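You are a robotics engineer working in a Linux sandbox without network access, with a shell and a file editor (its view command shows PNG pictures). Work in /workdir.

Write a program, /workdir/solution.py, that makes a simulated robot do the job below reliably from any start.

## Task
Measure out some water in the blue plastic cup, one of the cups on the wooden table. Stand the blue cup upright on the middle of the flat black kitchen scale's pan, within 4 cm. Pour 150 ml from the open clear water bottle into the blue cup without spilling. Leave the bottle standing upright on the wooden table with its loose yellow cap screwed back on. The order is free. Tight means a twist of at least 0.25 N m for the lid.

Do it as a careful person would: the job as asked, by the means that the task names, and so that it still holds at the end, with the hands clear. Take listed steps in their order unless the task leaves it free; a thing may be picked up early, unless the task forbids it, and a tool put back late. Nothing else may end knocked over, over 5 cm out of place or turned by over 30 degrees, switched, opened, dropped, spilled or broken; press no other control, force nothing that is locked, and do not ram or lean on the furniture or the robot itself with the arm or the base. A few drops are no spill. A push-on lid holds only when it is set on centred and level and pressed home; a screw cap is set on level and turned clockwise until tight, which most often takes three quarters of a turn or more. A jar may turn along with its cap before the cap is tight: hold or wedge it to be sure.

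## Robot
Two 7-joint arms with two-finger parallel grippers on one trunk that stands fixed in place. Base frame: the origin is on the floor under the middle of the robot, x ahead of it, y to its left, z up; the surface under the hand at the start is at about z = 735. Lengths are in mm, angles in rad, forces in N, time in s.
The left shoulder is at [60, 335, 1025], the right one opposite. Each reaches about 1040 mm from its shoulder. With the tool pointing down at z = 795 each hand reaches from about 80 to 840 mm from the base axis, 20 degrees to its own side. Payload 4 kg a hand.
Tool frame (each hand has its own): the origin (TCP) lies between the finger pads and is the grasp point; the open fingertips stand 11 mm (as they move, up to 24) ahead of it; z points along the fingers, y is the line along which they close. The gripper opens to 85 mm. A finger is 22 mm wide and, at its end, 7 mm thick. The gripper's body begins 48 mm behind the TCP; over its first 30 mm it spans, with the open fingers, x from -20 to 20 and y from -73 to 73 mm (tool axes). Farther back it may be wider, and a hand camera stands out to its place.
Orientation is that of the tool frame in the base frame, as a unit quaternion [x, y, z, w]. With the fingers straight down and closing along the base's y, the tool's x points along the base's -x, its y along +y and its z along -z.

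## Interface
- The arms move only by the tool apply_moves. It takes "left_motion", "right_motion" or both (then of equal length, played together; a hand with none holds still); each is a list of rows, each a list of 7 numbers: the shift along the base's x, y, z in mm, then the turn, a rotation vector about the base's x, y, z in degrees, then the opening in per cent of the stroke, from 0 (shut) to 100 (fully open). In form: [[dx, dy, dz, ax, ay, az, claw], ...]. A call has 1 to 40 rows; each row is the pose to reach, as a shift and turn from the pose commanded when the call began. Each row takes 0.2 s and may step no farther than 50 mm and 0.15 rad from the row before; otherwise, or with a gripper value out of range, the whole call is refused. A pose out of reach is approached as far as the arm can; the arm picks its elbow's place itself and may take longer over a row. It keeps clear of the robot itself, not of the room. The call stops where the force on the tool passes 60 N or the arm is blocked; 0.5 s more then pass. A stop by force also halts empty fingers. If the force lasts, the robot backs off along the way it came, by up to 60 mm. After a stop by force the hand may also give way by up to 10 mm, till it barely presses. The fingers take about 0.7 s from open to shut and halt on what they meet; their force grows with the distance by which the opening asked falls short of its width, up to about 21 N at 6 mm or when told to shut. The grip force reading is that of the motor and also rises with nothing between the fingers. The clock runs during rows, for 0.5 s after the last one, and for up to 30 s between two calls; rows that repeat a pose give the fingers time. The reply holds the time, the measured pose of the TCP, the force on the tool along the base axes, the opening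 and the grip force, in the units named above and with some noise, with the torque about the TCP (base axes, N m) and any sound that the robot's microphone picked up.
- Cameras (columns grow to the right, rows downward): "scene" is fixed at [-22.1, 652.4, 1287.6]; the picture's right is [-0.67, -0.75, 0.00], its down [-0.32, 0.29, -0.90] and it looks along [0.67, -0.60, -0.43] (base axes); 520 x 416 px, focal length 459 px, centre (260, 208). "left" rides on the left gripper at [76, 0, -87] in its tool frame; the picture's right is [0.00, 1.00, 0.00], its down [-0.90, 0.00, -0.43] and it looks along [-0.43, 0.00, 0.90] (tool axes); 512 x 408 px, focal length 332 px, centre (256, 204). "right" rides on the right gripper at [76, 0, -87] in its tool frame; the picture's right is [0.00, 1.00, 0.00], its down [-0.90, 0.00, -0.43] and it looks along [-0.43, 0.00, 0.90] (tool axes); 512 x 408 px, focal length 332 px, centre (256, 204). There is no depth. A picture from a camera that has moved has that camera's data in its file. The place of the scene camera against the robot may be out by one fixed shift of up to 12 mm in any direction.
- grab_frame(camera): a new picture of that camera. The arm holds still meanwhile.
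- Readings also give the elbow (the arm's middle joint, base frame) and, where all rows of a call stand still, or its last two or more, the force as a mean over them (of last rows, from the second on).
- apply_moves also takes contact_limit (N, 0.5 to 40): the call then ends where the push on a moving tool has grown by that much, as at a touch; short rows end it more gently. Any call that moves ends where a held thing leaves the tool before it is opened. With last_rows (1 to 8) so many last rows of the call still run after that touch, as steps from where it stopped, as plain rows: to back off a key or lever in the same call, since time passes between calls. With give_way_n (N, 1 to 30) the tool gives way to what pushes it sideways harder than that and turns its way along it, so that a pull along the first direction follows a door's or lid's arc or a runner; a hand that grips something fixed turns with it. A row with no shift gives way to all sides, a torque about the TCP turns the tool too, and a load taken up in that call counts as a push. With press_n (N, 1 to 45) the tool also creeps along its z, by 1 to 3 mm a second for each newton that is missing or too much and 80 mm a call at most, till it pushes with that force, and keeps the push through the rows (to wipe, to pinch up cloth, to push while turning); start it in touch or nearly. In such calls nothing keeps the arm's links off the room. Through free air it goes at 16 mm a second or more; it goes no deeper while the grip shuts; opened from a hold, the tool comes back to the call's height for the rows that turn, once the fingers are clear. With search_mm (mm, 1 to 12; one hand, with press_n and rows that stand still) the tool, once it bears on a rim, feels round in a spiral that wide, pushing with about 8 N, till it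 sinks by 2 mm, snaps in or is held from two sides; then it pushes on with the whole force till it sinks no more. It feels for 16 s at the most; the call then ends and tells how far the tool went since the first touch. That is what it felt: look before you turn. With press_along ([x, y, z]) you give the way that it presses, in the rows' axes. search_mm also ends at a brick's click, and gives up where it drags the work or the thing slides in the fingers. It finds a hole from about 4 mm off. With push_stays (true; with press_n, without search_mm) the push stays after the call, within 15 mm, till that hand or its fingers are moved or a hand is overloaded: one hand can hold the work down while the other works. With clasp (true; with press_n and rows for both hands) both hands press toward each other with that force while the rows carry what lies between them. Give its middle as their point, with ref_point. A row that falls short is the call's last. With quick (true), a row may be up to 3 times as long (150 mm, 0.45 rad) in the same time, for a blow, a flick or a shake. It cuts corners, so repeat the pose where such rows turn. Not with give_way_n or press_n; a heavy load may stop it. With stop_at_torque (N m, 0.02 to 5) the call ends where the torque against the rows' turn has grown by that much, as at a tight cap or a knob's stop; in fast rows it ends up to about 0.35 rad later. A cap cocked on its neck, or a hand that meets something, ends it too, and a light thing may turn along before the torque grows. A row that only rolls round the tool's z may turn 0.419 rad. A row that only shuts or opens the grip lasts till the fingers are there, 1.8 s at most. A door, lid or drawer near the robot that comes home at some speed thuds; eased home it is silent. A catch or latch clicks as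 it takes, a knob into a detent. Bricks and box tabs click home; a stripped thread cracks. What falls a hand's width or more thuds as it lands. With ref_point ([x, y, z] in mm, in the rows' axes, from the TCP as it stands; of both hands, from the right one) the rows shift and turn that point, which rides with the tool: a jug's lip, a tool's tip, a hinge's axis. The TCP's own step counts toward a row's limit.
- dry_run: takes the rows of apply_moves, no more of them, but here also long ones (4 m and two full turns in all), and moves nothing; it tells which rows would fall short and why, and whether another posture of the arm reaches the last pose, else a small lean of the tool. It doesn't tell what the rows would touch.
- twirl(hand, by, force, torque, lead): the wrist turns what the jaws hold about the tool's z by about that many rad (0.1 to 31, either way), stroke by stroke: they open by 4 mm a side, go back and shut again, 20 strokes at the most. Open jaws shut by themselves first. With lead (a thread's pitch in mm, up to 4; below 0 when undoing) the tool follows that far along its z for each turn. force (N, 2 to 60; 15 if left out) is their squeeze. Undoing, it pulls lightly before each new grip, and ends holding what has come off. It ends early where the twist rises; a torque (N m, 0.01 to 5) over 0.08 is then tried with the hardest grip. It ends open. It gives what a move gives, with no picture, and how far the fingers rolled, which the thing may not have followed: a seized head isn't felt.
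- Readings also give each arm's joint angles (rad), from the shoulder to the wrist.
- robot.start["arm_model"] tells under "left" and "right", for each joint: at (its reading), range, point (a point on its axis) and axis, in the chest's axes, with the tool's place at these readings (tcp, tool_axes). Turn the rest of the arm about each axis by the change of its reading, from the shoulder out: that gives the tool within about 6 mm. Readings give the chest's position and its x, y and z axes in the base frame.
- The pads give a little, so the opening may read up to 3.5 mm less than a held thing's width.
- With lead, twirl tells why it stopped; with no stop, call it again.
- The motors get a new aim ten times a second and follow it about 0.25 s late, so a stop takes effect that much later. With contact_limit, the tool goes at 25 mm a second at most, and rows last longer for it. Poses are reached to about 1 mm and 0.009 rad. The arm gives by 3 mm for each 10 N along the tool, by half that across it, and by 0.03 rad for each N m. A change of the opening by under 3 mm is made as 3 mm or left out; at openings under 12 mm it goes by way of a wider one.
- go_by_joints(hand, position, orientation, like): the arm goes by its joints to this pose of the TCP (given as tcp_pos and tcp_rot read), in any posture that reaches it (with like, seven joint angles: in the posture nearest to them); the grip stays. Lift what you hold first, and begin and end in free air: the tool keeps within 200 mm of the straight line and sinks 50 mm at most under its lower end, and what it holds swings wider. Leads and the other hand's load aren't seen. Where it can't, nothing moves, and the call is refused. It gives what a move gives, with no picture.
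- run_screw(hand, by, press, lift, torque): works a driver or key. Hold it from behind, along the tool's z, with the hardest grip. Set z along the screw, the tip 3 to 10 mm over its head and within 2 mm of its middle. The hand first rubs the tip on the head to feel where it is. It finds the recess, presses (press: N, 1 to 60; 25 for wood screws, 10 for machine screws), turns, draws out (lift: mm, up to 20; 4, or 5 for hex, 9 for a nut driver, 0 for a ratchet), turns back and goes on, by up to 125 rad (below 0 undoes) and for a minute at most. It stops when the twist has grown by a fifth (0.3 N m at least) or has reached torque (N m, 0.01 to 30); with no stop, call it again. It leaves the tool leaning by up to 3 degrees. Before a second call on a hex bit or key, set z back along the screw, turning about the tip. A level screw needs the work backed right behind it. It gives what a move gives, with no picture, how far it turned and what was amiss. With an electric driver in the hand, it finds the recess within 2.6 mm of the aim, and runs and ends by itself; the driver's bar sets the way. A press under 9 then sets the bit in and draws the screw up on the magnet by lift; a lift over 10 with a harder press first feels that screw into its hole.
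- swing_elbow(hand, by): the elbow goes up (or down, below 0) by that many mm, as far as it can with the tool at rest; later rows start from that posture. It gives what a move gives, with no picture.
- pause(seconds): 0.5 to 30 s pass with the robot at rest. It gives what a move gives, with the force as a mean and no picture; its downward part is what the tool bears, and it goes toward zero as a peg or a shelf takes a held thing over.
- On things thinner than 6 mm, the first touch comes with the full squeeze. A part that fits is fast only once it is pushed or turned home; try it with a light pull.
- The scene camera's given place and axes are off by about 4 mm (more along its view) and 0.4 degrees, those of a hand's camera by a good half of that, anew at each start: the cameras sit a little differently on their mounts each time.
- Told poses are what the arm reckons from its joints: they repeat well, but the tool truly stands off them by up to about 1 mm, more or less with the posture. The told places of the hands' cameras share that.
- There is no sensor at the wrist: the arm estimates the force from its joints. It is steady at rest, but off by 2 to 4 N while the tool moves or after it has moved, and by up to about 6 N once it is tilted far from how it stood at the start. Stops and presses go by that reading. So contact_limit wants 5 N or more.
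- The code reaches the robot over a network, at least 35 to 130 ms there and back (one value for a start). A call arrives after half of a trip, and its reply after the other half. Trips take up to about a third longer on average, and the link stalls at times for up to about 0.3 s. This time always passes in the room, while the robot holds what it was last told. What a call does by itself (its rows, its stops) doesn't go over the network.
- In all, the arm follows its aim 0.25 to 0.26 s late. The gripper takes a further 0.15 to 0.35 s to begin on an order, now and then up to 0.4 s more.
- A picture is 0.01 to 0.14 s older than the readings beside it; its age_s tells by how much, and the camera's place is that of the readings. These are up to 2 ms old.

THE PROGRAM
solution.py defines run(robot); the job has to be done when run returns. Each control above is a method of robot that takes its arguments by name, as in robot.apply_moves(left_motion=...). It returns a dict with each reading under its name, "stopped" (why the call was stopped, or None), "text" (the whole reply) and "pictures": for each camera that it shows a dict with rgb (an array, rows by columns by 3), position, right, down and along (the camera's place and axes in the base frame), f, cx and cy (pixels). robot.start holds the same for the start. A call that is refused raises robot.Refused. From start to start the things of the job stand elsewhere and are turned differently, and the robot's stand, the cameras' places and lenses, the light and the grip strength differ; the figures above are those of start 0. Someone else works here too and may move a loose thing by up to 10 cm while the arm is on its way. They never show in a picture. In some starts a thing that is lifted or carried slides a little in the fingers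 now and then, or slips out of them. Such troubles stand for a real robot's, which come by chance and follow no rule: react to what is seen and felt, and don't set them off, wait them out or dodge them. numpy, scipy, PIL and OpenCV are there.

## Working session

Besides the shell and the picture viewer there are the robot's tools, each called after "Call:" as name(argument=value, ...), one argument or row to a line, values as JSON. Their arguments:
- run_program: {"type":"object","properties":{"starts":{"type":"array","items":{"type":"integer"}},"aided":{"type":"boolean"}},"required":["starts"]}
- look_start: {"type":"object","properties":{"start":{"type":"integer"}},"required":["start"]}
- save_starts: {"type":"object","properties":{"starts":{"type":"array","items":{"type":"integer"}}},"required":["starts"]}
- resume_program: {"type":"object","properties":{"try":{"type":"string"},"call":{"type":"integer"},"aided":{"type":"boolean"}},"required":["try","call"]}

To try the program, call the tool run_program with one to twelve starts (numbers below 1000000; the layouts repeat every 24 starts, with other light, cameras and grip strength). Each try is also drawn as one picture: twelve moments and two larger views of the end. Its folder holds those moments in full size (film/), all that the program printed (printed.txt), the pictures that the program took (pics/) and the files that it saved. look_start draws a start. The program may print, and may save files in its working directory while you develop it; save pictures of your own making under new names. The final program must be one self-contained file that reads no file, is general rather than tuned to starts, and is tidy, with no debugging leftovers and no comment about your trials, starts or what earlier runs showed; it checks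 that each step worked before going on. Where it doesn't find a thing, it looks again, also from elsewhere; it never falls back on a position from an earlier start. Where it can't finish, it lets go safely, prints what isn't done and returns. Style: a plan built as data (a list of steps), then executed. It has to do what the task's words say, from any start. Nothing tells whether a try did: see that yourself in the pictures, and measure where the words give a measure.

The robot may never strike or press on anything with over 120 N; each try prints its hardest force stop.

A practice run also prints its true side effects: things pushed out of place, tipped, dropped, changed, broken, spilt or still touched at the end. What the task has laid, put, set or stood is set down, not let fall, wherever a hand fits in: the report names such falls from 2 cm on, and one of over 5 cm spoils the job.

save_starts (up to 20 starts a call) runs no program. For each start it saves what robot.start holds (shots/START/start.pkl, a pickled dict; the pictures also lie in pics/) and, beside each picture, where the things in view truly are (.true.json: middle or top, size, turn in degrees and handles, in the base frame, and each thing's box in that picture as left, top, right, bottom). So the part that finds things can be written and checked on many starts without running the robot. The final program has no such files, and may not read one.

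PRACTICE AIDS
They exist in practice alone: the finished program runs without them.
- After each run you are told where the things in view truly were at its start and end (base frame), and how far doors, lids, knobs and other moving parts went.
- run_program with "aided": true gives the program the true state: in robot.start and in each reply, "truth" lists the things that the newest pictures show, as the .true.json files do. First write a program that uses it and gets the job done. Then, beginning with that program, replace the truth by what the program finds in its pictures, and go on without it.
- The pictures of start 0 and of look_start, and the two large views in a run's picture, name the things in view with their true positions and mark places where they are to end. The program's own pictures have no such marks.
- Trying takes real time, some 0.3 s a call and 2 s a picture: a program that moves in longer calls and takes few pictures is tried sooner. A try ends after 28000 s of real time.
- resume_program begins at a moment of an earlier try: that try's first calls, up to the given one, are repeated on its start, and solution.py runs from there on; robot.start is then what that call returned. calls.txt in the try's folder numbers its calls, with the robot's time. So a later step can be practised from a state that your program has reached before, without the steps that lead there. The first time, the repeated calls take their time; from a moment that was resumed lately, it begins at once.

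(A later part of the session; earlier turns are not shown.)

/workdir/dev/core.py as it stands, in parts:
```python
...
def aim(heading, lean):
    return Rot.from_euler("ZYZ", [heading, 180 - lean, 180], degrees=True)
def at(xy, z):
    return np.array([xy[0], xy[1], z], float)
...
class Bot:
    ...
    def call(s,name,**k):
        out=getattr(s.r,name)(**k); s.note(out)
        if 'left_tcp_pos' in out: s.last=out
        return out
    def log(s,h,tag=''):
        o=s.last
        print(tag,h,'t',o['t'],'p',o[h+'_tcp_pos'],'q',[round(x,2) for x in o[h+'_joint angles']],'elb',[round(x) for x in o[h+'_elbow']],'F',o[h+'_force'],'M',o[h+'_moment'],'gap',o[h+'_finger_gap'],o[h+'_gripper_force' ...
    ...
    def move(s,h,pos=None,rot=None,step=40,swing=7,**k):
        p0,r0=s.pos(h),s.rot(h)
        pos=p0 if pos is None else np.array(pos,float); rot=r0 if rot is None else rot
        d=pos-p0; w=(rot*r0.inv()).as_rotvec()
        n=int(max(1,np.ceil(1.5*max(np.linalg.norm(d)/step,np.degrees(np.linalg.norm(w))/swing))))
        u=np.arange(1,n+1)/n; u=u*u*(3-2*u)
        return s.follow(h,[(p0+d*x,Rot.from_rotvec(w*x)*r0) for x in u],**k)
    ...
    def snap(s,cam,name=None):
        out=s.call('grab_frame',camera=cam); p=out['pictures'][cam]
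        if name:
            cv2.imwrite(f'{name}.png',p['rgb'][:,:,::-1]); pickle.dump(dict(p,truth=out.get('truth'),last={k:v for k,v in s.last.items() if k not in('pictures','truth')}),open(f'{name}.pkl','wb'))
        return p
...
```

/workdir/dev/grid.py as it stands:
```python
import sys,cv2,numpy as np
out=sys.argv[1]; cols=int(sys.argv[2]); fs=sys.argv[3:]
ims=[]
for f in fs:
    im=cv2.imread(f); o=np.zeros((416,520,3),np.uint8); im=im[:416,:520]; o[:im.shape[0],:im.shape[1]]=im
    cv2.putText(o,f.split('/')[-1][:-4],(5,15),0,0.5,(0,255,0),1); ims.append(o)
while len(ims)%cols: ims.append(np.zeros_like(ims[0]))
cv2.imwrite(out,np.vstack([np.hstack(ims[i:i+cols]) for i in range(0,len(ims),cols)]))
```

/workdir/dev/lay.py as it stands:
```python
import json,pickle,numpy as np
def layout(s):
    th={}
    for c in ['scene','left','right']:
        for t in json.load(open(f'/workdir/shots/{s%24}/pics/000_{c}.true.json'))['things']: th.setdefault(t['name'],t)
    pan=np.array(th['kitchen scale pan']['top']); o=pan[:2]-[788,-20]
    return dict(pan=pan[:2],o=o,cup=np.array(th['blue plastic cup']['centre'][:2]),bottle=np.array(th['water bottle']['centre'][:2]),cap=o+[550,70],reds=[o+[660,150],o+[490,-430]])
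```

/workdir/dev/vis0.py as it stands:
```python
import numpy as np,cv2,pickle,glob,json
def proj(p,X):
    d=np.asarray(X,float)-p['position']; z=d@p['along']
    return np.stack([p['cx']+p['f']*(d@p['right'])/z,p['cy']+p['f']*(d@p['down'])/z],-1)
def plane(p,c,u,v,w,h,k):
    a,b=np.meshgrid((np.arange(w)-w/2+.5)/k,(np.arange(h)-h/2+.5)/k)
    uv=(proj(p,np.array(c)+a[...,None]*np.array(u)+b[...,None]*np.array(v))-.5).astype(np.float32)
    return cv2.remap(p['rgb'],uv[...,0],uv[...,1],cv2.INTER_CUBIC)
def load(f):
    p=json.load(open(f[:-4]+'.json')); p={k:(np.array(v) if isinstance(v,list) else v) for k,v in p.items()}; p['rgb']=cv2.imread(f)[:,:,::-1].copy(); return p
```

Call:
run_program(
  starts=[3],
  aided=true,
)

```text
start 3: the program ran to its end; ended at 116 s after 54 calls; force stops 0; side effects: none; picture: runs/008_start3/film.png
truly, at the start (base frame, mm): blue plastic cup middle [920.0, 172.0, 795.0], turned -37.0 degrees; kitchen scale pan top [788.0, -20.0, 753.0], turned -90.0 degrees; water bottle middle [480.0, 12.0, 841.0], turned 110.0 degrees; wooden table extension top [714.0, -160.0, 735.0], turned -90.0 degrees; round file middle [434.0, -214.0, 747.0], turned -78.0 degrees
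truly, at the end (base frame, mm): blue plastic cup middle [920.0, 172.0, 795.0], turned -37.0 degrees; kitchen scale pan top [788.0, -20.0, 753.0], turned -90.0 degrees; water bottle middle [518.0, -88.0, 841.0], turned -176.0 degrees; wooden table extension top [714.0, -160.0, 735.0], turned -90.0 degrees; lid middle [518.0, -88.0, 945.0], turned -80.0 degrees; round file middle [434.0, -214.0, 747.0], turned -78.0 degrees; sponge middle [670.0, -180.0, 751.0]; cup marked SCREWS middle [490.0, -430.0, 795.0], turned -90.0 degrees; kitchen scale tare button middle [684.0, -75.0, 754.0], slid to -0.0 (shut 0.0, open 2.0); circuit board middle [660.0, -350.0, 741.0], turned -90.0 degrees; angle bracket middle [450.0, 110.0, 750.0], turned -65.0 degrees; cup marked SPARE middle [660.0, 150.0, 795.0], turned -90.0 degrees; kitchen scale middle [770.0, -20.0, 744.0], turned -90.0 degrees; soldering iron middle [803.0, -310.0, 784.0], turned -90.0 degrees; brass wool tip cleaner middle [840.0, -215.0, 750.0], turned -90.0 degrees; iron rest middle [820.0, -310.0, 763.0], turned -90.0 degrees
truly, parts that move: emergency stop button slides from 0 (shut) to 8 (open) mm: 0 at the start, 0 to 0 on the way, 0 at the end; kitchen scale tare button slides from 0 (shut) to 2 (open) mm: -0 at the start, -0 to -0 on the way, -0 at the end
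18.3, -87.8, 1019.0] q [0.62, 0.84, -0.38, 0.7, 0.28, 1.64, -1.39] elb [318, 153, 1306] F [-0.2, -0.1, -0.2] M [0.01, 0.12, 0.03] gap 31.4 27.0  
err 0.4 0.4 left t 72.4 p [517.9, -87.8, 1020.3] q [0.55, 0.89, -0.65, 0.68, 0.5, 1.68, 0.11] elb [339, 167, 1294] F [-1.0, 0.2, -0.1] M [-0.09, -0.05, -0.14] gap 31.4 26.7  
err 0.6 0.3 left t 77.1 p [517.7, -88.5, 1019.9] q [0.62, 0.84, -0.39, 0.71, 0.29, 1.63, -1.39] elb [317, 155, 1308] F [-1.2, 0.1, -0.8] M [-0.07, -0.08, -0.11] gap 31.4 26.8  
err 0.8 0.3 left t 78.1 p [517.9, -87.5, 984.4] q [0.6, 0.84, -0.38, 0.81, 0.29, 1.52, -1.4] elb [321, 158, 1307] F [-0.7, -0.1, -1.6] M [-0.06, 0.1, 0.19] gap 31.4 26.6  
    lid [518.0, -88.0, 966.0] -170.0 0 [959.0, 972.0]
    water bottle [518.0, -88.0, 841.0] -176.0 0 [735.0, 948.0]
err 12.0 0.0 left t 81.1 p [518.3, -88.0, 967.0] q [0.6, 0.85, -0.38, 0.86, 0.28, 1.48, -1.41] elb [323, 158, 1304] F [-2.1, 0.2, 1.0] M [-0.17, -0.11, 0.07] gap 31.4 26.4 stopped in row 11 (left hand): the force on the tool changed by as much as was asked; the commanded pose now lies on the row's line, as far along as the tool got 
    lid [518.0, -88.0, 948.0] -170.0 0 [941.0, 955.0]
    water bottle [518.0, -88.0, 842.0] -176.0 0 [735.0, 948.0]
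 left t 109.3 p [518.7, -87.9, 964.1] q [0.57, 0.87, -0.47, 0.84, 0.36, 1.5, 0.09] elb [334, 163, 1297] F [-1.0, 0.8, -0.8] M [-0.32, -0.03, -0.1] gap 47.7 0.0 the twist at the wrist rose to the torque asked for 
['t: 109.3', 'fingers rolled: 4.59', 'strokes: 4', 'stopped: the twist at the wrist rose to the torque asked for']
    lid [518.0, -88.0, 945.0] -80.0 0 [938.0, 952.0]
    water bottle [518.0, -88.0, 841.0] -176.0 0 [735.0, 948.0]
err 0.7 0.0 left t 110.7 p [518.9, -88.2, 1034.7] q [0.61, 0.87, -0.46, 0.62, 0.35, 1.71, 0.13] elb [325, 153, 1300] F [-0.6, 0.7, 0.1] M [-0.18, -0.12, -0.1] gap 59.5 0.2  
grip right t 112.5 p [518.1, -90.3, 815.8] q [-0.59, 1.23, -0.69, 2.01, 1.66, -0.58, -0.06] elb [384, -555, 1171] F [-0.9, -0.3, 0.1] M [-0.25, 0.11, -0.14] gap 85.1 0.2  
err 0.4 0.2 right t 114.0 p [497.2, -167.9, 840.7] q [-0.73, 1.1, -0.59, 2.05, 1.9, -0.73, -0.24] elb [334, -585, 1217] F [-0.9, 0.3, 0.6] M [-0.32, 0.07, -0.1] gap 85.1 0.1  
err 0.8 0.1 right t 115.8 p [489.5, -196.3, 971.2] q [-0.82, 0.74, -0.61, 2.05, 2.04, -0.95, -0.6] elb [247, -540, 1337] F [0.5, -0.7, -0.3] M [-0.24, 0.09, -0.14] gap 85.1 0.1  
    lid [518.0, -88.0, 945.0] -80.0 0 [938.0, 951.0]
    water bottle [518.0, -88.0, 841.0] -176.0 0 [735.0, 948.0]
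```

```bash
cd /workdir; R=runs/008_start3; cut -c1-200 $R/printed.txt | sed -n 5,34p | sed 's/elb .* F/F/; s/M \[[^]]*\]//' ; cat > dev/half.py <<'E'
import cv2,sys; k=float(sys.argv[1]) if len(sys.argv)>1 else .75
im=cv2.imread('/workdir/dev/g.png'); cv2.imwrite('/workdir/dev/g.png',cv2.resize(im,None,fx=k,fy=k,interpolation=cv2.INTER_AREA))
E
python3 dev/grid.py dev/g.png 4 $R/{k_0,k_1,k_2,k_4,n_1,n_2,n_3,n_4,n_5,n_6,n_9,n_10}.png; python3 dev/half.py; grep -n twirl $R/calls.txt
```

```text
heading 0
err 0.7 0.1 right t 25.1 p [368.1, 11.5, 1004.5] q [0.92, 0.7, -0.86, 2.16, -1.56, -1.74, 0.45] F [1.8, -1.8, -3.8]  gap 85.1 0.1  
err 0.2 0.0 right t 27.2 p [413.0, 12.1, 835.2] q [0.99, 1.11, -0.55, 2.15, -1.28, -1.7, 0.1] F [2.0, -1.5, -4.3]  gap 85.1 0.1  
err 0.1 0.0 right t 29.1 p [478.0, 11.9, 814.9] q [0.86, 1.14, -0.48, 2.08, -1.11, -1.62, 0.17] F [0.4, -3.8, -3.6]  gap 85.1 0.1  
    water bottle [480.0, 12.0, 841.0] 110.0 0 [735.0, 948.0]
grip right t 31.2 p [478.2, 12.0, 815.5] q [0.86, 1.14, -0.47, 2.08, -1.11, -1.62, 0.17] F [0.1, -3.4, -3.0]  gap 59.5 26.8  
err 0.4 0.1 right t 33.2 p [477.7, 12.2, 885.2] q [0.83, 0.95, -0.53, 2.12, -1.19, -1.57, 0.29] F [0.9, -2.3, -7.3]  gap 59.5 25.9  
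    water bottle [480.0, 12.0, 911.0] 109.0 0 [804.0, 1017.0]
err 1.0 0.2 right t 37.9 p [518.6, -90.1, 884.2] q [-0.61, 1.05, -0.74, 2.05, 1.71, -0.59, -0.25] F [-0.7, 0.0, -3.4]  gap 59.5 26.8  
err 0.3 0.1 right t 39.3 p [518.2, -89.8, 823.1] q [-0.59, 1.21, -0.7, 2.02, 1.66, -0.58, -0.07] F [1.0, 0.0, -1.8]  gap 59.5 26.0  
err 8.7 0.1 right t 41.1 p [517.9, -89.8, 815.7] q [-0.59, 1.23, -0.69, 2.01, 1.66, -0.57, -0.05] F [0.4, -0.4, -2.6]  gap 59.5 26.9 stopped in row 6 (right 
    water bottle [518.0, -88.0, 842.0] -176.0 0 [735.0, 948.0]
grip right t 42.9 p [517.9, -89.7, 815.7] q [-0.59, 1.23, -0.69, 2.01, 1.66, -0.57, -0.05] F [0.0, -0.4, 0.1]  gap 74.2 0.1  
grip right t 45.0 p [517.8, -89.8, 815.9] q [-0.59, 1.23, -0.69, 2.01, 1.66, -0.58, -0.05] F [-0.1, -0.4, 0.8]  gap 59.5 27.4  
    water bottle [518.0, -87.0, 841.0] -176.0 0 [735.0, 948.0]
err 0.5 0.3 left t 51.1 p [550.0, 69.5, 1059.9] q [0.43, 0.61, -0.12, 0.96, 0.07, 1.57, -2.45] F [-2.1, 1.7, -0.6]  gap 85.1 0.0  
err 0.8 0.4 left t 53.4 p [549.8, 70.8, 869.8] q [0.41, 0.74, -0.12, 1.36, 0.09, 1.05, -2.48] F [-0.6, -0.1, -0.5]  gap 59.2 0.1  
err 0.7 0.2 left t 54.7 p [550.5, 69.9, 794.5] q [0.42, 0.85, -0.12, 1.42, 0.12, 0.88, -2.5] F [-1.6, 0.2, -0.7]  gap 59.2 0.1  
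err 0.6 0.3 left t 56.2 p [549.5, 69.7, 760.0] q [0.43, 0.9, -0.11, 1.44, 0.12, 0.81, -2.49] F [-1.7, 0.6, 0.3]  gap 59.2 0.0  
    lid [550.0, 70.0, 741.0] -90.0 0 [735.0, 748.0]
grip left t 58.0 p [549.6, 69.7, 760.5] q [0.43, 0.9, -0.11, 1.44, 0.12, 0.81, -2.49] F [-1.6, 0.6, 0.5]  gap 31.4 27.0  
    lid [549.0, 70.0, 742.0] -90.0 0 [735.0, 748.0]
err 0.7 0.4 left t 60.7 p [549.7, 69.8, 1020.6] q [0.42, 0.62, -0.12, 1.08, 0.07, 1.45, -2.45] F [-1.1, 0.3, -0.1]  gap 31.4 27.0  
    lid [550.0, 70.0, 1002.0] -90.0 0 [995.0, 1008.0]
err 0.5 0.2 left t 62.9 p [518.4, -87.8, 1020.3] q [0.71, 0.82, -0.09, 0.69, 0.07, 1.63, -2.86] F [-0.9, 0.3, -0.6]  gap 31.4 26.4  
err 1.1 0.3 left t 67.6 p [518.3, -87.8, 1019.0] q [0.62, 0.84, -0.38, 0.7, 0.28, 1.64, -1.39] F [-0.2, -0.1, -0.2]  gap 31.4 27.0  
err 0.4 0.4 left t 72.4 p [517.9, -87.8, 1020.3] q [0.55, 0.89, -0.65, 0.68, 0.5, 1.68, 0.11] F [-1.0, 0.2, -0.1]  gap 31.4 26.7  
err 0.6 0.3 left t 77.1 p [517.7, -88.5, 1019.9] q [0.62, 0.84, -0.39, 0.71, 0.29, 1.63, -1.39] F [-1.2, 0.1, -0.8]  gap 31.4 26.8  
err 0.8 0.3 left t 78.1 p [517.9, -87.5, 984.4] q [0.6, 0.84, -0.38, 0.81, 0.29, 1.52, -1.4] F [-0.7, -0.1, -1.6]  gap 31.4 26.6  
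    lid [518.0, -88.0, 966.0] -170.0 0 [959.0, 972.0]
46:46 109.3 s twirl
```

View /workdir/dev/g.png

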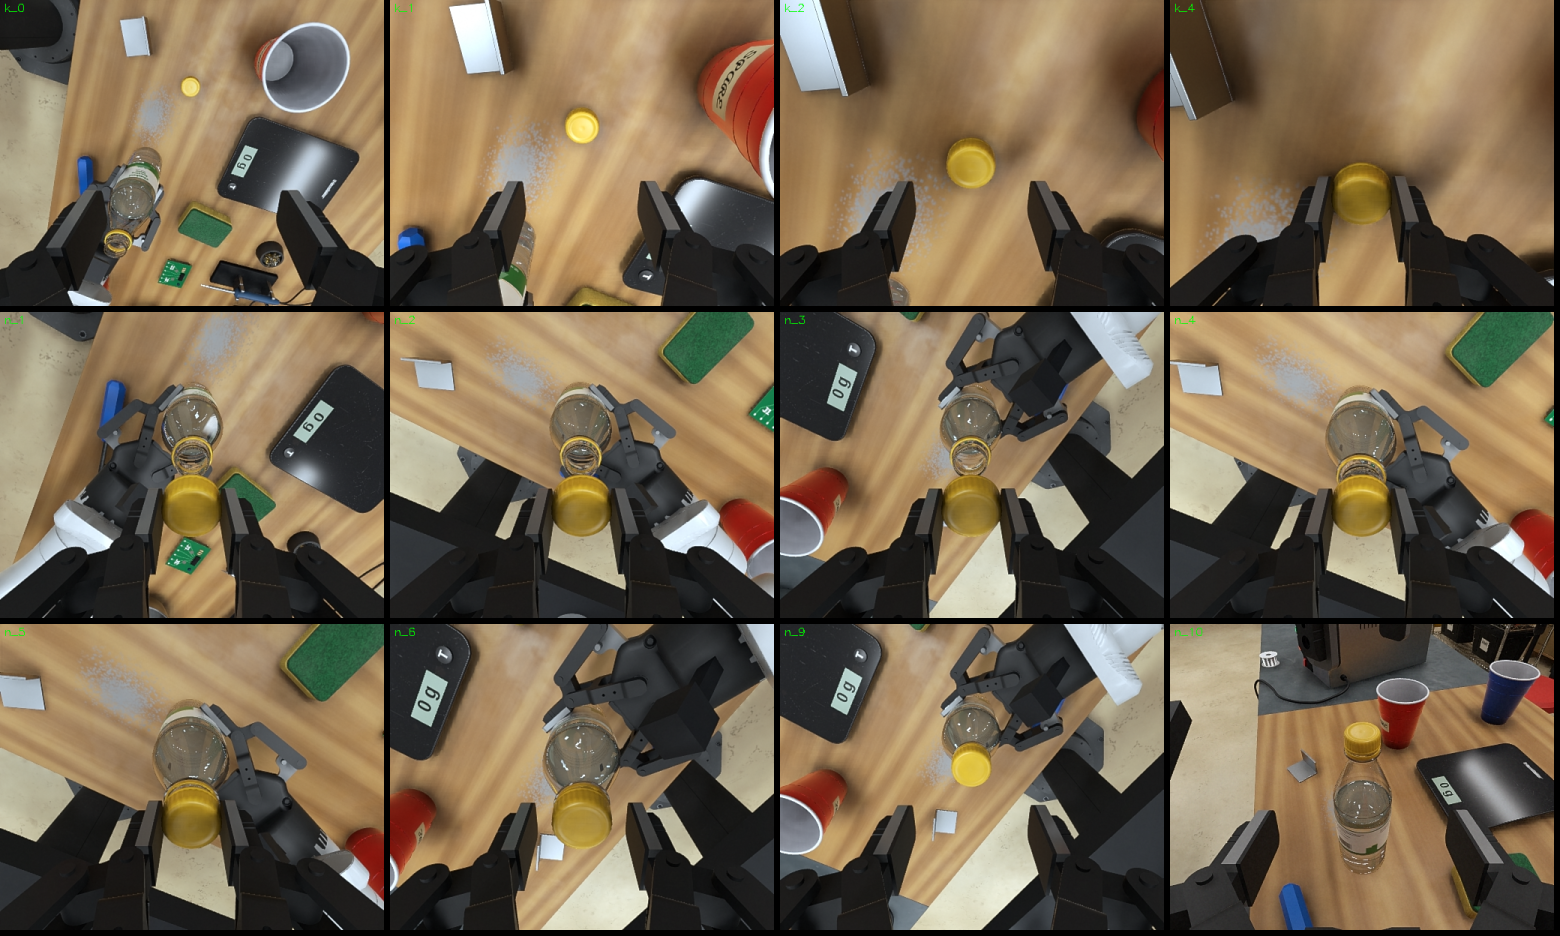

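```bash
cd /workdir
sed -n 40,46p runs/008_start3/calls.txt; cat > dev/e5.py <<'E'
def show(b,*names):
    for n in names:
        t=b.truth[n]; print('   ',n,t['centre'],t['yaw'],t['tilt'],t['foot_top_z'])
def run(robot):
    b=Bot(robot); n=np.array([518.3,-87.8,0])
    for d in ([1.5,0],[2.5,0],[3.5,0],[5,0],[0,2.5],[0,4]):
        print('offset',d)
        b.move('left',at(n[:2]+d,984),aim(30,0))
        b.move('left',at(n[:2]+d,955),step=3,contact_limit=6); b.snap('left'); show(b,'lid')
    out=b.call('apply_moves',left_motion=[[0,0,0,0,0,0,0]]*3,press_n=8,search_mm=5); b.log('left'); print([l for l in out['text'].split('\n') if not l.startswith(('left_','right_','chest'))])
    b.snap('left'); show(b,'lid','water bottle')
    out=b.call('twirl',hand='left',by=12,force=15,torque=0.4,lead=3.0); b.log('left'); print([l for l in out['text'].split('\n') if not l.startswith(('left_','right_','chest'))])
    b.snap('left'); show(b,'lid','water bottle')
E
cat dev/core.py dev/lib3.py dev/e5.py > solution.py
```

```text
40 72.5 s grab_frame
41 77.1 s apply_moves
42 78.1 s apply_moves
43 78.2 s grab_frame
44 81.1 s apply_moves
45 81.4 s grab_frame
46 109.3 s twirl
```

Call:
resume_program(
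  try="008_start3",
  call=42,
  aided=true,
)

```text
start 3: the program ran to its end; ended at 135 s after 22 calls; force stops 0; side effects: water is still touched; picture: runs/009_start3/film.png
truly, at the start (base frame, mm): blue plastic cup middle [920.0, 172.0, 795.0], turned -37.0 degrees; kitchen scale pan top [788.0, -20.0, 753.0], turned -90.0 degrees; water bottle middle [480.0, 12.0, 841.0], turned 110.0 degrees; wooden table extension top [714.0, -160.0, 735.0], turned -90.0 degrees; round file middle [434.0, -214.0, 747.0], turned -78.0 degrees
truly, at the end (base frame, mm): blue plastic cup middle [920.0, 172.0, 795.0], turned -37.0 degrees; kitchen scale pan top [788.0, -20.0, 753.0], turned -90.0 degrees; water bottle middle [517.0, -88.0, 842.0], turned -179.0 degrees; wooden table extension top [714.0, -160.0, 735.0], turned -90.0 degrees; lid middle [517.0, -89.0, 945.0], turned -82.0 degrees; round file middle [434.0, -214.0, 747.0], turned -78.0 degrees; kitchen scale tare button middle [684.0, -75.0, 754.0], slid to -0.0 (shut 0.0, open 2.0); sponge middle [670.0, -180.0, 751.0]; angle bracket middle [450.0, 110.0, 750.0], turned -65.0 degrees; kitchen scale middle [770.0, -20.0, 744.0], turned -90.0 degrees; cup marked SPARE middle [660.0, 150.0, 795.0], turned -90.0 degrees; circuit board middle [660.0, -350.0, 741.0], turned -90.0 degrees; cup marked SCREWS middle [490.0, -430.0, 795.0], turned -90.0 degrees; brass wool tip cleaner middle [840.0, -215.0, 750.0], turned -90.0 degrees; iron rest middle [820.0, -310.0, 763.0], turned -90.0 degrees; soldering iron middle [803.0, -310.0, 784.0], turned -90.0 degrees
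truly, parts that move: emergency stop button slides from 0 (shut) to 8 (open) mm: 0 at the start, 0 to 0 on the way, 0 at the end; kitchen scale tare button slides from 0 (shut) to 2 (open) mm: -0 at the start, -0 to -0 on the way, -0 at the end
1.4 27.1 stopped in row 9 (left hand): the force on the tool changed by as much as was asked; the commanded pose now lies on the row's line, as far along as the tool got 
    lid [524.0, -88.0, 955.0] -170.0 0 [948.0, 961.0]
offset [0, 2.5]
err 0.7 0.5 left t 92.5 p [518.2, -85.1, 983.3] q [0.6, 0.84, -0.36, 0.82, 0.26, 1.52, -1.39] elb [320, 159, 1308] F [-0.3, 0.3, -0.9] M [-0.15, 0.03, -0.09] gap 31.4 26.6  
err 18.5 0.3 left t 94.9 p [518.2, -85.5, 973.5] q [0.6, 0.84, -0.36, 0.85, 0.26, 1.49, -1.4] elb [321, 159, 1307] F [-1.7, 1.3, -0.7] M [-0.23, -0.12, -0.08] gap 31.4 26.0 stopped in row 9 (left hand): the force on the tool changed by as much as was asked; the commanded pose now lies on the row's line, as far along as the tool got 
    lid [519.0, -86.0, 954.0] -170.0 0 [948.0, 961.0]
offset [0, 4]
err 0.6 0.4 left t 95.8 p [518.2, -83.2, 984.2] q [0.6, 0.83, -0.36, 0.83, 0.26, 1.51, -1.39] elb [319, 161, 1310] F [-1.5, -0.5, -1.9] M [0.08, -0.08, -0.24] gap 31.4 26.4  
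err 18.6 0.0 left t 98.2 p [519.0, -83.9, 973.6] q [0.6, 0.84, -0.35, 0.85, 0.26, 1.48, -1.39] elb [320, 160, 1308] F [0.0, 0.8, -0.6] M [-0.19, 0.13, 0.02] gap 31.4 26.5 stopped in row 9 (left hand): the force on the tool changed by as much as was asked; the commanded pose now lies on the row's line, as far along as the tool got 
    lid [519.0, -84.0, 954.0] -170.0 0 [948.0, 961.0]
 left t 106.7 p [515.8, -88.6, 967.2] q [0.62, 0.84, -0.34, 0.86, 0.26, 1.48, -1.39] elb [319, 154, 1306] F [1.4, -0.2, -0.1] M [0.01, 0.17, 0.13] gap 31.4 26.8 stopped in row 3 (left hand): it sank and bears again, or is held from two sides; the commanded pose is now the measured one 
['t: 106.7', "left joints allow a turn about the tool's z of: [4.712, -1.92]", 'the left tool went since the first touch: [-2.8, -4.8, -6.1]', 'stopped in row 3 (left hand): it sank and bears again, or is held from two sides; the commanded pose is now the measured one']
    lid [516.0, -89.0, 948.0] -170.0 1 [941.0, 955.0]
    water bottle [517.0, -88.0, 842.0] -177.0 1 [735.0, 949.0]
 left t 134.8 p [516.5, -88.1, 965.0] q [0.58, 0.86, -0.45, 0.85, 0.34, 1.49, 0.11] elb [330, 161, 1300] F [-1.9, -0.9, -0.2] M [-0.01, 0.0, -0.22] gap 47.7 0.0 the twist at the wrist rose to the torque asked for 
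['t: 134.8', 'fingers rolled: 4.59', 'strokes: 4', 'stopped: the twist at the wrist rose to the torque asked for']
    lid [517.0, -89.0, 945.0] -82.0 0 [939.0, 952.0]
    water bottle [517.0, -88.0, 842.0] -179.0 0 [735.0, 948.0]
```

```bash
cd /workdir; grep -E "offset|lid|stopped" runs/009_start3/printed.txt | cut -c1-62 | head -12
```

```text
offset [1.5, 0]
err 18.4 0.1 left t 81.4 p [520.2, -87.8, 973.4] q [0.6, 0.86,
    lid [520.0, -88.0, 954.0] -170.0 1 [948.0, 961.0]
offset [2.5, 0]
err 18.3 0.0 left t 84.8 p [520.6, -87.5, 973.3] q [0.6, 0.85,
    lid [521.0, -88.0, 955.0] -170.0 0 [948.0, 961.0]
offset [3.5, 0]
err 18.6 0.0 left t 88.2 p [522.0, -87.9, 973.6] q [0.6, 0.86,
    lid [522.0, -88.0, 954.0] -170.0 0 [948.0, 961.0]
offset [5, 0]
err 18.4 0.0 left t 91.5 p [523.6, -88.0, 973.4] q [0.6, 0.86,
    lid [524.0, -88.0, 955.0] -170.0 0 [948.0, 961.0]
```

```bash
cd /workdir/dev
cat > z.py <<'E'
from vis0 import *; from lay import layout
np.set_printoptions(precision=2,suppress=True,linewidth=200)
tiles=[]
for s in range(24):
    L=layout(s); p=pickle.load(open(f'../shots/{s}/start.pkl','rb'))['pictures']['right']
    cap=plane(p,[*L['cap'],748],[0,-1,0],[-1,0,0],10,10,1).reshape(-1,3); wood=plane(p,[*(L['o']+[560,-200]),735],[0,-1,0],[-1,0,0],60,60,1).reshape(-1,3)
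    if s%3==0: print(s,np.median(cap,0),np.percentile(wood,[10,50,90],axis=0).tolist())
    t=plane(p,[*L['bottle'],932],[0,-1,0],[-1,0,0],128,128,2).astype(np.float32)
    R,G,B=np.moveaxis(t+10,2,0)
    y=np.log(G/B)-1.0*np.abs(np.log(R/G))
    y2=(G-B)-0.5*np.abs(R-G)
    tiles.append(np.vstack([t[:,:,::-1],np.dstack([np.clip(y*250,0,255)]*3),np.dstack([np.clip(y2*2,0,255)]*3)]).astype(np.uint8))
cv2.imwrite('g.png',np.vstack([np.hstack(tiles[i:i+12]) for i in (0,12)]))
E
python3 z.py
```

```text
0 [139.  123.  102.5] [[179.0, 135.0, 94.0], [190.0, 147.0, 103.0], [204.0, 164.0, 114.0]]
3 [104.  97.  85.] [[172.0, 132.0, 92.0], [183.0, 144.0, 101.0], [194.0, 157.0, 110.0]]
6 [252. 223. 104.] [[190.0, 152.0, 113.0], [200.0, 164.0, 122.0], [211.0, 178.0, 133.0]]
9 [250. 216.  90.] [[190.0, 150.0, 107.0], [199.0, 161.0, 116.0], [212.0, 177.0, 128.0]]
12 [225. 188.  50.] [[125.0, 100.0, 67.0], [166.0, 130.0, 91.0], [179.0, 145.0, 102.0]]
15 [225. 187.  60.] [[161.0, 123.0, 87.0], [172.0, 135.0, 97.0], [184.0, 150.0, 107.0]]
18 [233. 195.  66.] [[164.0, 125.0, 87.0], [173.0, 136.0, 95.0], [185.0, 149.0, 104.0]]
21 [254. 237.  99.] [[195.0, 165.0, 114.0], [206.0, 178.0, 124.0], [218.0, 194.0, 135.0]]
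```

View /workdir/dev/g.png

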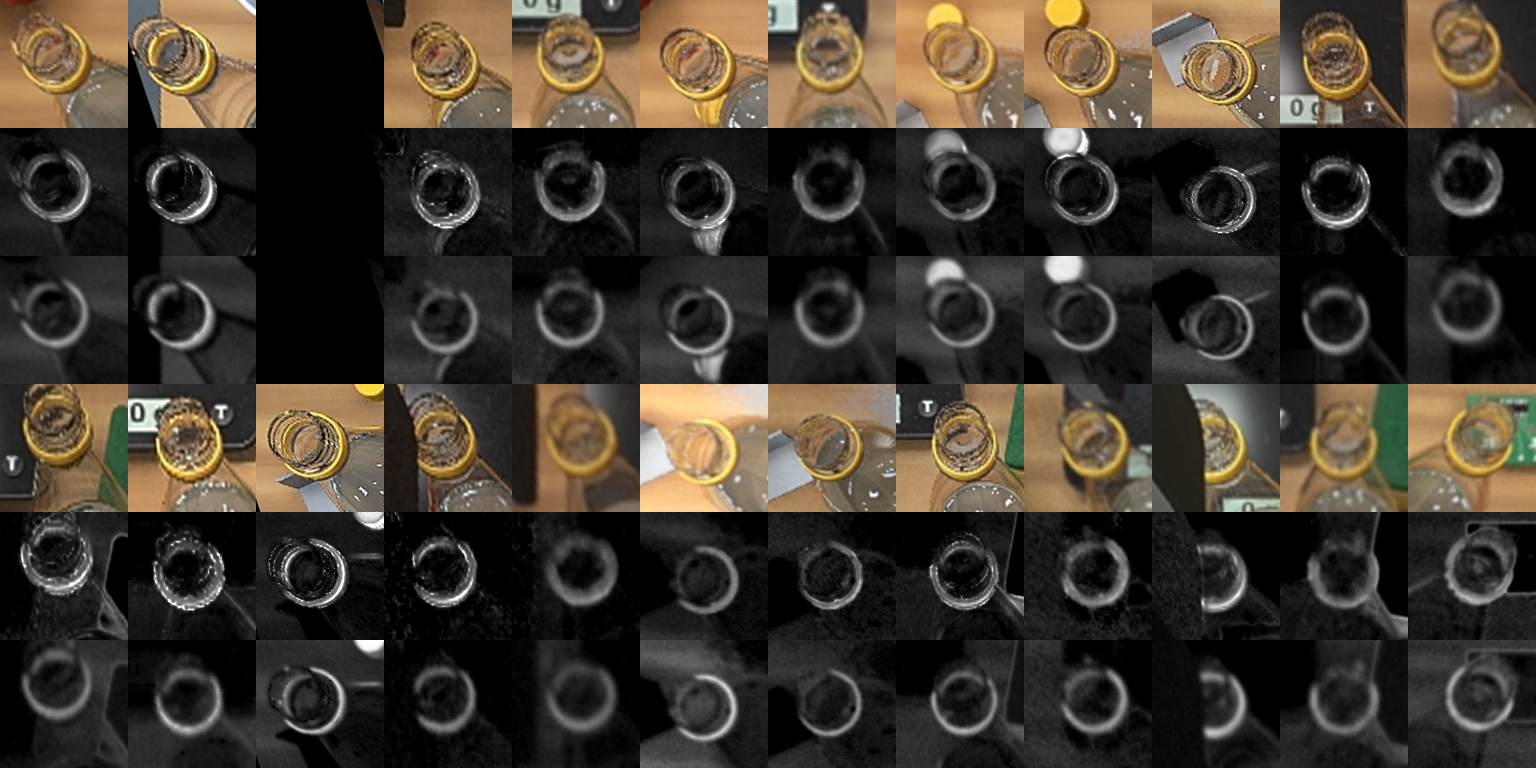

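```bash
cd /workdir/dev; cat > glyph.py <<'E'
from vis0 import *
from scipy import optimize, ndimage
vals=[101,105,108,110,111,113,115,117,129,133,136,138,140,143,145,147,157,159,162,163,164,166,167,169,177,179,182,183,184,185,186,188,197,203,207,212,214,215,216,217,217,218,219,220,218]
S=[(f,v) for f,v in zip(sorted(glob.glob('../runs/007_start0/q_*.pkl')),vals)]
S+=[(f'../runs/006_start0/{n}.pkl',v) for n,v in [('p_46',13),('p_78b',14),('p_80a',22),('p_80b',24),('p_82a',36),('p_82b',43),('p_84a',63),('p_84b',69),('p_end',87)]]
S+=[('../runs/004_start0/a_disp2.pkl',0)]
K=6; out=[]
def rect(p,x,w=80,h=40):
    c,s=np.cos(x[2]),np.sin(x[2])
    return plane(p,[x[0],x[1],754],[s,-c,0],[-c,-s,0],w*K,h*K,K).astype(np.float32)[...,1]
for f,v in S:
    p=pickle.load(open(f,'rb')); p=p['pictures']['left'] if 'pictures' in p else p
    im=rect(p,[734,-25,0]); m=(im>0.65*np.percentile(im,90)).astype(np.uint8)
    cs,_=cv2.findContours(m,cv2.RETR_EXTERNAL,cv2.CHAIN_APPROX_NONE); c=max(cs,key=cv2.contourArea); mm=cv2.moments(c)
    u,w=mm['m10']/mm['m00']+.5,mm['m01']/mm['m00']+.5; ang=0.5*np.arctan2(2*mm['mu11'],mm['mu20']-mm['mu02'])
    x=[734-(w/K-20),-25-(u/K-40),-ang]
    im=rect(p,x); bg=cv2.morphologyEx(im,cv2.MORPH_CLOSE,np.ones((31,31))); ink=1-im/bg
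    out.append((v,ink))
    if v in(101,13,0): print(v,np.round(x,3),np.array(cv2.minAreaRect(c)[1])/K)
pickle.dump(out,open('ink.pkl','wb'))
for n in (1,2,3):
    a=np.mean([i for v,i in out if len(str(v))==n],0)[8*K:32*K,11*K:69*K]; px=a.mean(0); py=a.mean(1)
    on=np.flatnonzero(np.diff((a.max(0)>0.35).astype(int))); print(n,np.round((on+1)/K-29,1), np.round((np.flatnonzero(np.diff((a.max(1)>0.35).astype(int)))+1)/K-12,1))
E
python3 glyph.py
```

```text
101 [ 7.34896e+02 -2.41820e+01 -6.00000e-03] [60.20949809 24.6521759 ]
13 [ 7.34565e+02 -2.40960e+01 -7.00000e-03] [60.21716309 24.60993449]
0 [731.733 -18.064   0.   ] [59.61998494 24.32989502]
1 [-14.5  -4.8   3.3  13.7] [-9.5  9.5]
2 [-20.  -11.2  -8.    1.2   9.3  19.8] [-9.5  9.5]
3 [-24.  -15.5 -12.8  -5.2  -1.8   6.2  14.2  23.8] [-9.   8.7]
```

```bash
cd /workdir/dev; cat > glyph2.py <<'E'
import pickle,numpy as np,cv2
from scipy import optimize
out=pickle.load(open('ink.pkl','rb')); K=6
def cell(ink,x0,k,dy,w=12,h=20,res=4):
    a,b=np.meshgrid((np.arange(w*res)+.5)/res,(np.arange(h*res)+.5)/res-10)
    return cv2.remap(ink,((x0+a*k+40)*K-.5).astype(np.float32),((b*k+dy+20)*K-.5).astype(np.float32),cv2.INTER_LINEAR)
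def cells(P):
    adv,k3,x2,x3,dy3=P; d={}
    for v,ink in out:
        s=str(v); n=len(s)
        if n==1: continue
        k,x,dy=(k3,x3,dy3) if n==3 else (1,x2,0)
        for i,ch in enumerate(s): d.setdefault(ch,[]).append(cell(ink,x+i*adv*k,k,dy,w=11))
        d.setdefault('g',[]).append(cell(ink,x+(n+.5)*adv*k,k,dy,w=12))
    return d
def cost(P):
    P=[P[0],P[1],-21.0,P[2],P[3]]
    return sum(((np.array(c)/np.array(c).std((1,2),keepdims=True)).var(0).mean())*len(c) for c in cells(P).values())
r=optimize.minimize(cost,[11.3,.935,-25,0],method='Nelder-Mead',options=dict(initial_simplex=np.array([11.3,.935,-25,0])+np.vstack([np.zeros(4),np.diag([.2,.02,.4,.3])]))); print(r.x,r.fun)
P=[r.x[0],r.x[1],-21.0,r.x[2],r.x[3]]; d=cells(P)
G={}
for ch in '0123456789g':
    a=np.mean([c/np.percentile(c,97) for c in d[ch]],0); a=np.clip((a-.5)*3+.5,0,1)
    G[ch]=cv2.resize(a,(a.shape[1]//4,20),interpolation=cv2.INTER_AREA)
lines=['|'.join(''.join(' .+#'[int(round(x*3))] for x in G[ch][r]) for ch in '0123456789g') for r in range(20)]
print('\n'.join(lines)); open('font.txt','w').write('\n'.join(lines))
E
python3 glyph2.py
```

```text
[ 11.89813513   0.92753279 -25.06466538  -0.04132905] 0.9047684669494629
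   ..++.   |    .++    |   .+++.   |   .+++.   |      ...  | .+++++++. |   ..++.   | +++++++++ |   .+++.   |   ..++.   |            
  +#####+  |  .####.   | .#######. | .######+. |     +###  | +#######+ |  +######. |+#########.| .#######. | .######+  |            
 +##+.+##+ | +#####.   | ###+++##+ |.###+++##+ |    .####  | ###+....  | .###++##+ | ++++++###.| ###...### | ###+.+##. |            
 ##+   +## | ##.+##.   |.##+   +## |.##.   +## |    #####  | ##+       | ###   .+. |       +#+ |.##+   +##.|.##+   +## |            
.##.   +## | .  .##.   | ..    +##.|       +## |   +#++##  | ##+       |.##.       |      .##. |.##+   +##.|+##.   +##.|  +###+.+#+ 
.##.   .##.|    .##.   |       ### |       ##+ |  .#+ .##  |.##+.+..   |.##.  .    |      ##+  | ##+   ##+ |+##    .##.| +###..+### 
+##.   .##.|    +##.   |      +##+ |    .+###  |  ##. .##  |.########. |+##++###+  |     +##   |  ###+###. |.##.   +##.| ###.  .### 
+##.   .##.|    +##.   |     +###  |   .####+  | +#+  .##. |.###+++### |+########+ |    .##+   |  ######+  |.###..+###.|.##+    +## 
+##.   .##.|    +##.   |    +##+   |    ++###. |.##   .##. | ...   +##.|+##+   +##.|    +##    | +##..+##+ | +########.|.##.    +## 
+##.   .##.|    .##.   |   +##+    |       +## |+##   +##. |       .##+|+##.   .##+|   .##+    |.##.   +##.|  .+++.+##.|.##.    +## 
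.##.   +##.|    .##.   |  +##.     |       .##.|##########+|       .##+|.##.   .##+|   +##.    |+##    .##+|       .##.|.##.    +## 
 ##+   +## |    .##.   | +##.      |.#+    .##+|+#++######+| ..    .##+|.##+   .##.|   ###     |+##    .##+|  .    +## |.##+    ### 
 +##. .##+ |    +##+   |.###.      |+##+  .###.|      +##+ |.##+  .###.| +##. .###.|  .##+     |.##+   +##.| ##+  +##+ | ###   +### 
 .#######. | +########+|+#########.| +#######+ |      .##. | +#######+ | .#######+ |  .##+     | +##+++##+ | +#######  | .###+##### 
  .+###+   | +########+|.#++#####+.|  .#####.  |      .++  |  .#####.  |  .+####.  |   ##.     |  .#####+  |  .####+   |  .+++. +## 
           |           |           |           |           |           |           |           |           |           |        +## 
           |           |           |           |           |           |           |           |           |           |  ..    ##+ 
           |           |           |           |           |           |           |           |           |           | .##+..+##. 
           |           |           |           |           |           |           |           |           |           |  +######.  
           |           |           |           |           |           |           |           |           |           |    ...     
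```

```bash
cd /workdir/dev; cat > glyph3.py <<'E'
import pickle,numpy as np,cv2
out=pickle.load(open('ink.pkl','rb')); K=6
def cell(ink,x0,k,dy,w=12,h=20,res=4):
    a,b=np.meshgrid((np.arange(w*res)+.5)/res,(np.arange(h*res)+.5)/res-10)
    return cv2.remap(ink,((x0+a*k+40)*K-.5).astype(np.float32),((b*k+dy+20)*K-.5).astype(np.float32),cv2.INTER_LINEAR)
adv=11.6; items=[]
for v,ink in out:
    s=str(v); n=len(s); k=.935 if n==3 else 1
    x=-k*(n*adv+5.8+12.7)/2
    for i,ch in enumerate(s): items.append([ch,ink,x+(i*adv-.2)*k,k,0.,v])
    items.append(['g',ink,x+(n+.5)*adv*k,k,0.,v])
for it in range(3):
    T={ch:np.mean([cell(i[1],i[2]+i[4],i[3],0) for i in items if i[0]==ch],0) for ch in '0123456789g'}
    for i in items:
        sh=np.arange(-1.5,1.6,.125); i[4]=sh[np.argmax([np.corrcoef(cell(i[1],i[2]+d,i[3],0).ravel(),T[i[0]].ravel())[0,1] for d in sh])]
by={}
for i in items: by.setdefault(i[5],[]).append(round(i[4],1))
print({k:[float(x) for x in v] for k,v in by.items() if k in(0,13,24,87,101,110,111,117,140,163,188,220)})
G={}
for ch in '0123456789g':
    a=np.mean([(lambda c:c/np.percentile(c,97))(cell(i[1],i[2]+i[4],i[3],0)) for i in items if i[0]==ch],0); a=np.clip((a-.52)*3+.5,0,1)
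    G[ch]=cv2.resize(a,(12,20),interpolation=cv2.INTER_AREA)
lines=['|'.join(''.join(' .+#'[int(round(x*3))] for x in G[ch][r]) for ch in '0123456789g') for r in range(20)]
print('\n'.join(lines)); open('font.txt','w').write('\n'.join(lines))
E
python3 glyph3.py
```

```text
{101: [-0.1, 0.0, 0.2, 0.0], 110: [-0.1, 0.1, 0.1, 0.0], 111: [-0.1, 0.1, 0.2, 0.0], 117: [-0.1, 0.1, 0.0, 0.0], 140: [-0.1, 0.0, 0.1, 0.0], 163: [-0.1, 0.0, 0.0, 0.0], 188: [-0.1, 0.0, 0.1, 0.0], 220: [-0.1, 0.1, 0.1, 0.0], 13: [0.0, 0.0, 0.1], 24: [0.0, 0.1, 0.1], 87: [-0.2, 0.0, 0.0], 0: [-0.1, -0.2]}
    .++.    |    ..+     |   .+++.    |   ..++.    |      ...   |  ...+++++  |    .++.    | .++++++++  |   ..++.    |    .++.    |            
  .#####+   |  .+###.    | .#######.  |  +######.  |     .###.  | .########  |  .######.  | #########+ | .+######.  |  +#####+.  |            
 .###..##+  | .#####.    | +##+++###  | +###++###. |     ####.  | +##+....   |  ###++###  | .++++.+##+ | +##+..###. | +###..##+  |            
 +##   +##  | +#.+##.    | ##+   +##  | ##+   .##. |    +####.  | +##        | +##.  .+.  |       .##. | ##+   .##. | ###   .##. |            
 ##+   .##. |    .##.    | ..    +##. |       .##. |   +#++##.  | +##        | ##+        |       ##+  | ##+   .##. | ##+    ##+ |   +##+..+#.
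.##.   .##. |    .##.    |       +##  |       +##  |  .##  ##.  | +##..+.    |.##.  .     |      +##   | +##.  +##  | ##.    ##+ |  ###+.+###+
.##.    ##+ |    .##.    |      .##+  |     .+##.  |  +#.  ##.  | +#######.  |.##++###+   |     .##.   |  +##++##.  | ##+   .##+ | .##+   +##.
.##.    ##+ |    .##.    |     +###   |    +####   | .#+   ##.  | +###++###. |.####++###  |     ###    |  +######   | +##+..###+ | +##    .##.
.##.    ##+ |    .##.    |    +###.   |    .++##+  | ##.  .##.  |  ..   .##+ |.###.  +##. |    .##.    | .##...##+  | .########+ | +#+    .##.
.##.   .##. |    .##.    |   +##+     |       .##. |+##.  +##+  |        +## |.##+    ##+ |    +##     | ##+   .##+ |   +++..##+ | +#+     ##.
 ##+   .##. |    .##.    |  +##.      |        ##+ |+##########.|        +## | ##+    ##+ |   .##+     |.##.    ##+ |        ##. | +#+    .##.
 +#+   .##  |    .##.    | +##.       | +#.    ##+ |.+++++####+ | .+.    ##+ | +#+   .##+ |   .##.     |.##.    ##+ |  .    .##. | +##    +##.
 .##. .##+  |    +##+    |.###.       | ###.  +##+ |      .##+  | +##. .+##. | .##.  +##. |   +##.     | ##+   +##. | +##. .###  | .##+  .###.
  +######.  | +########+ |.#########. | .#######+  |      .##.  | .#######+  |  +######+  |   ###      | .###++##+  | .#######.  |  +##++####.
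   +###+    | +++++++++. |.++++++#++. |  .+####+   |       ++   |  .+####.   |   +####.   |   +#.      |  .+####+   |  .+###+.   |   .++. .##.
            |            |            |            |            |            |            |            |            |            |         ##.
            |            |            |            |            |            |            |            |            |            |   .    +## 
            |            |            |            |            |            |            |            |            |            |  +##...##+ 
            |            |            |            |            |            |            |            |            |            |   +#####+  
            |            |            |            |            |            |            |            |            |            |     ..     
```

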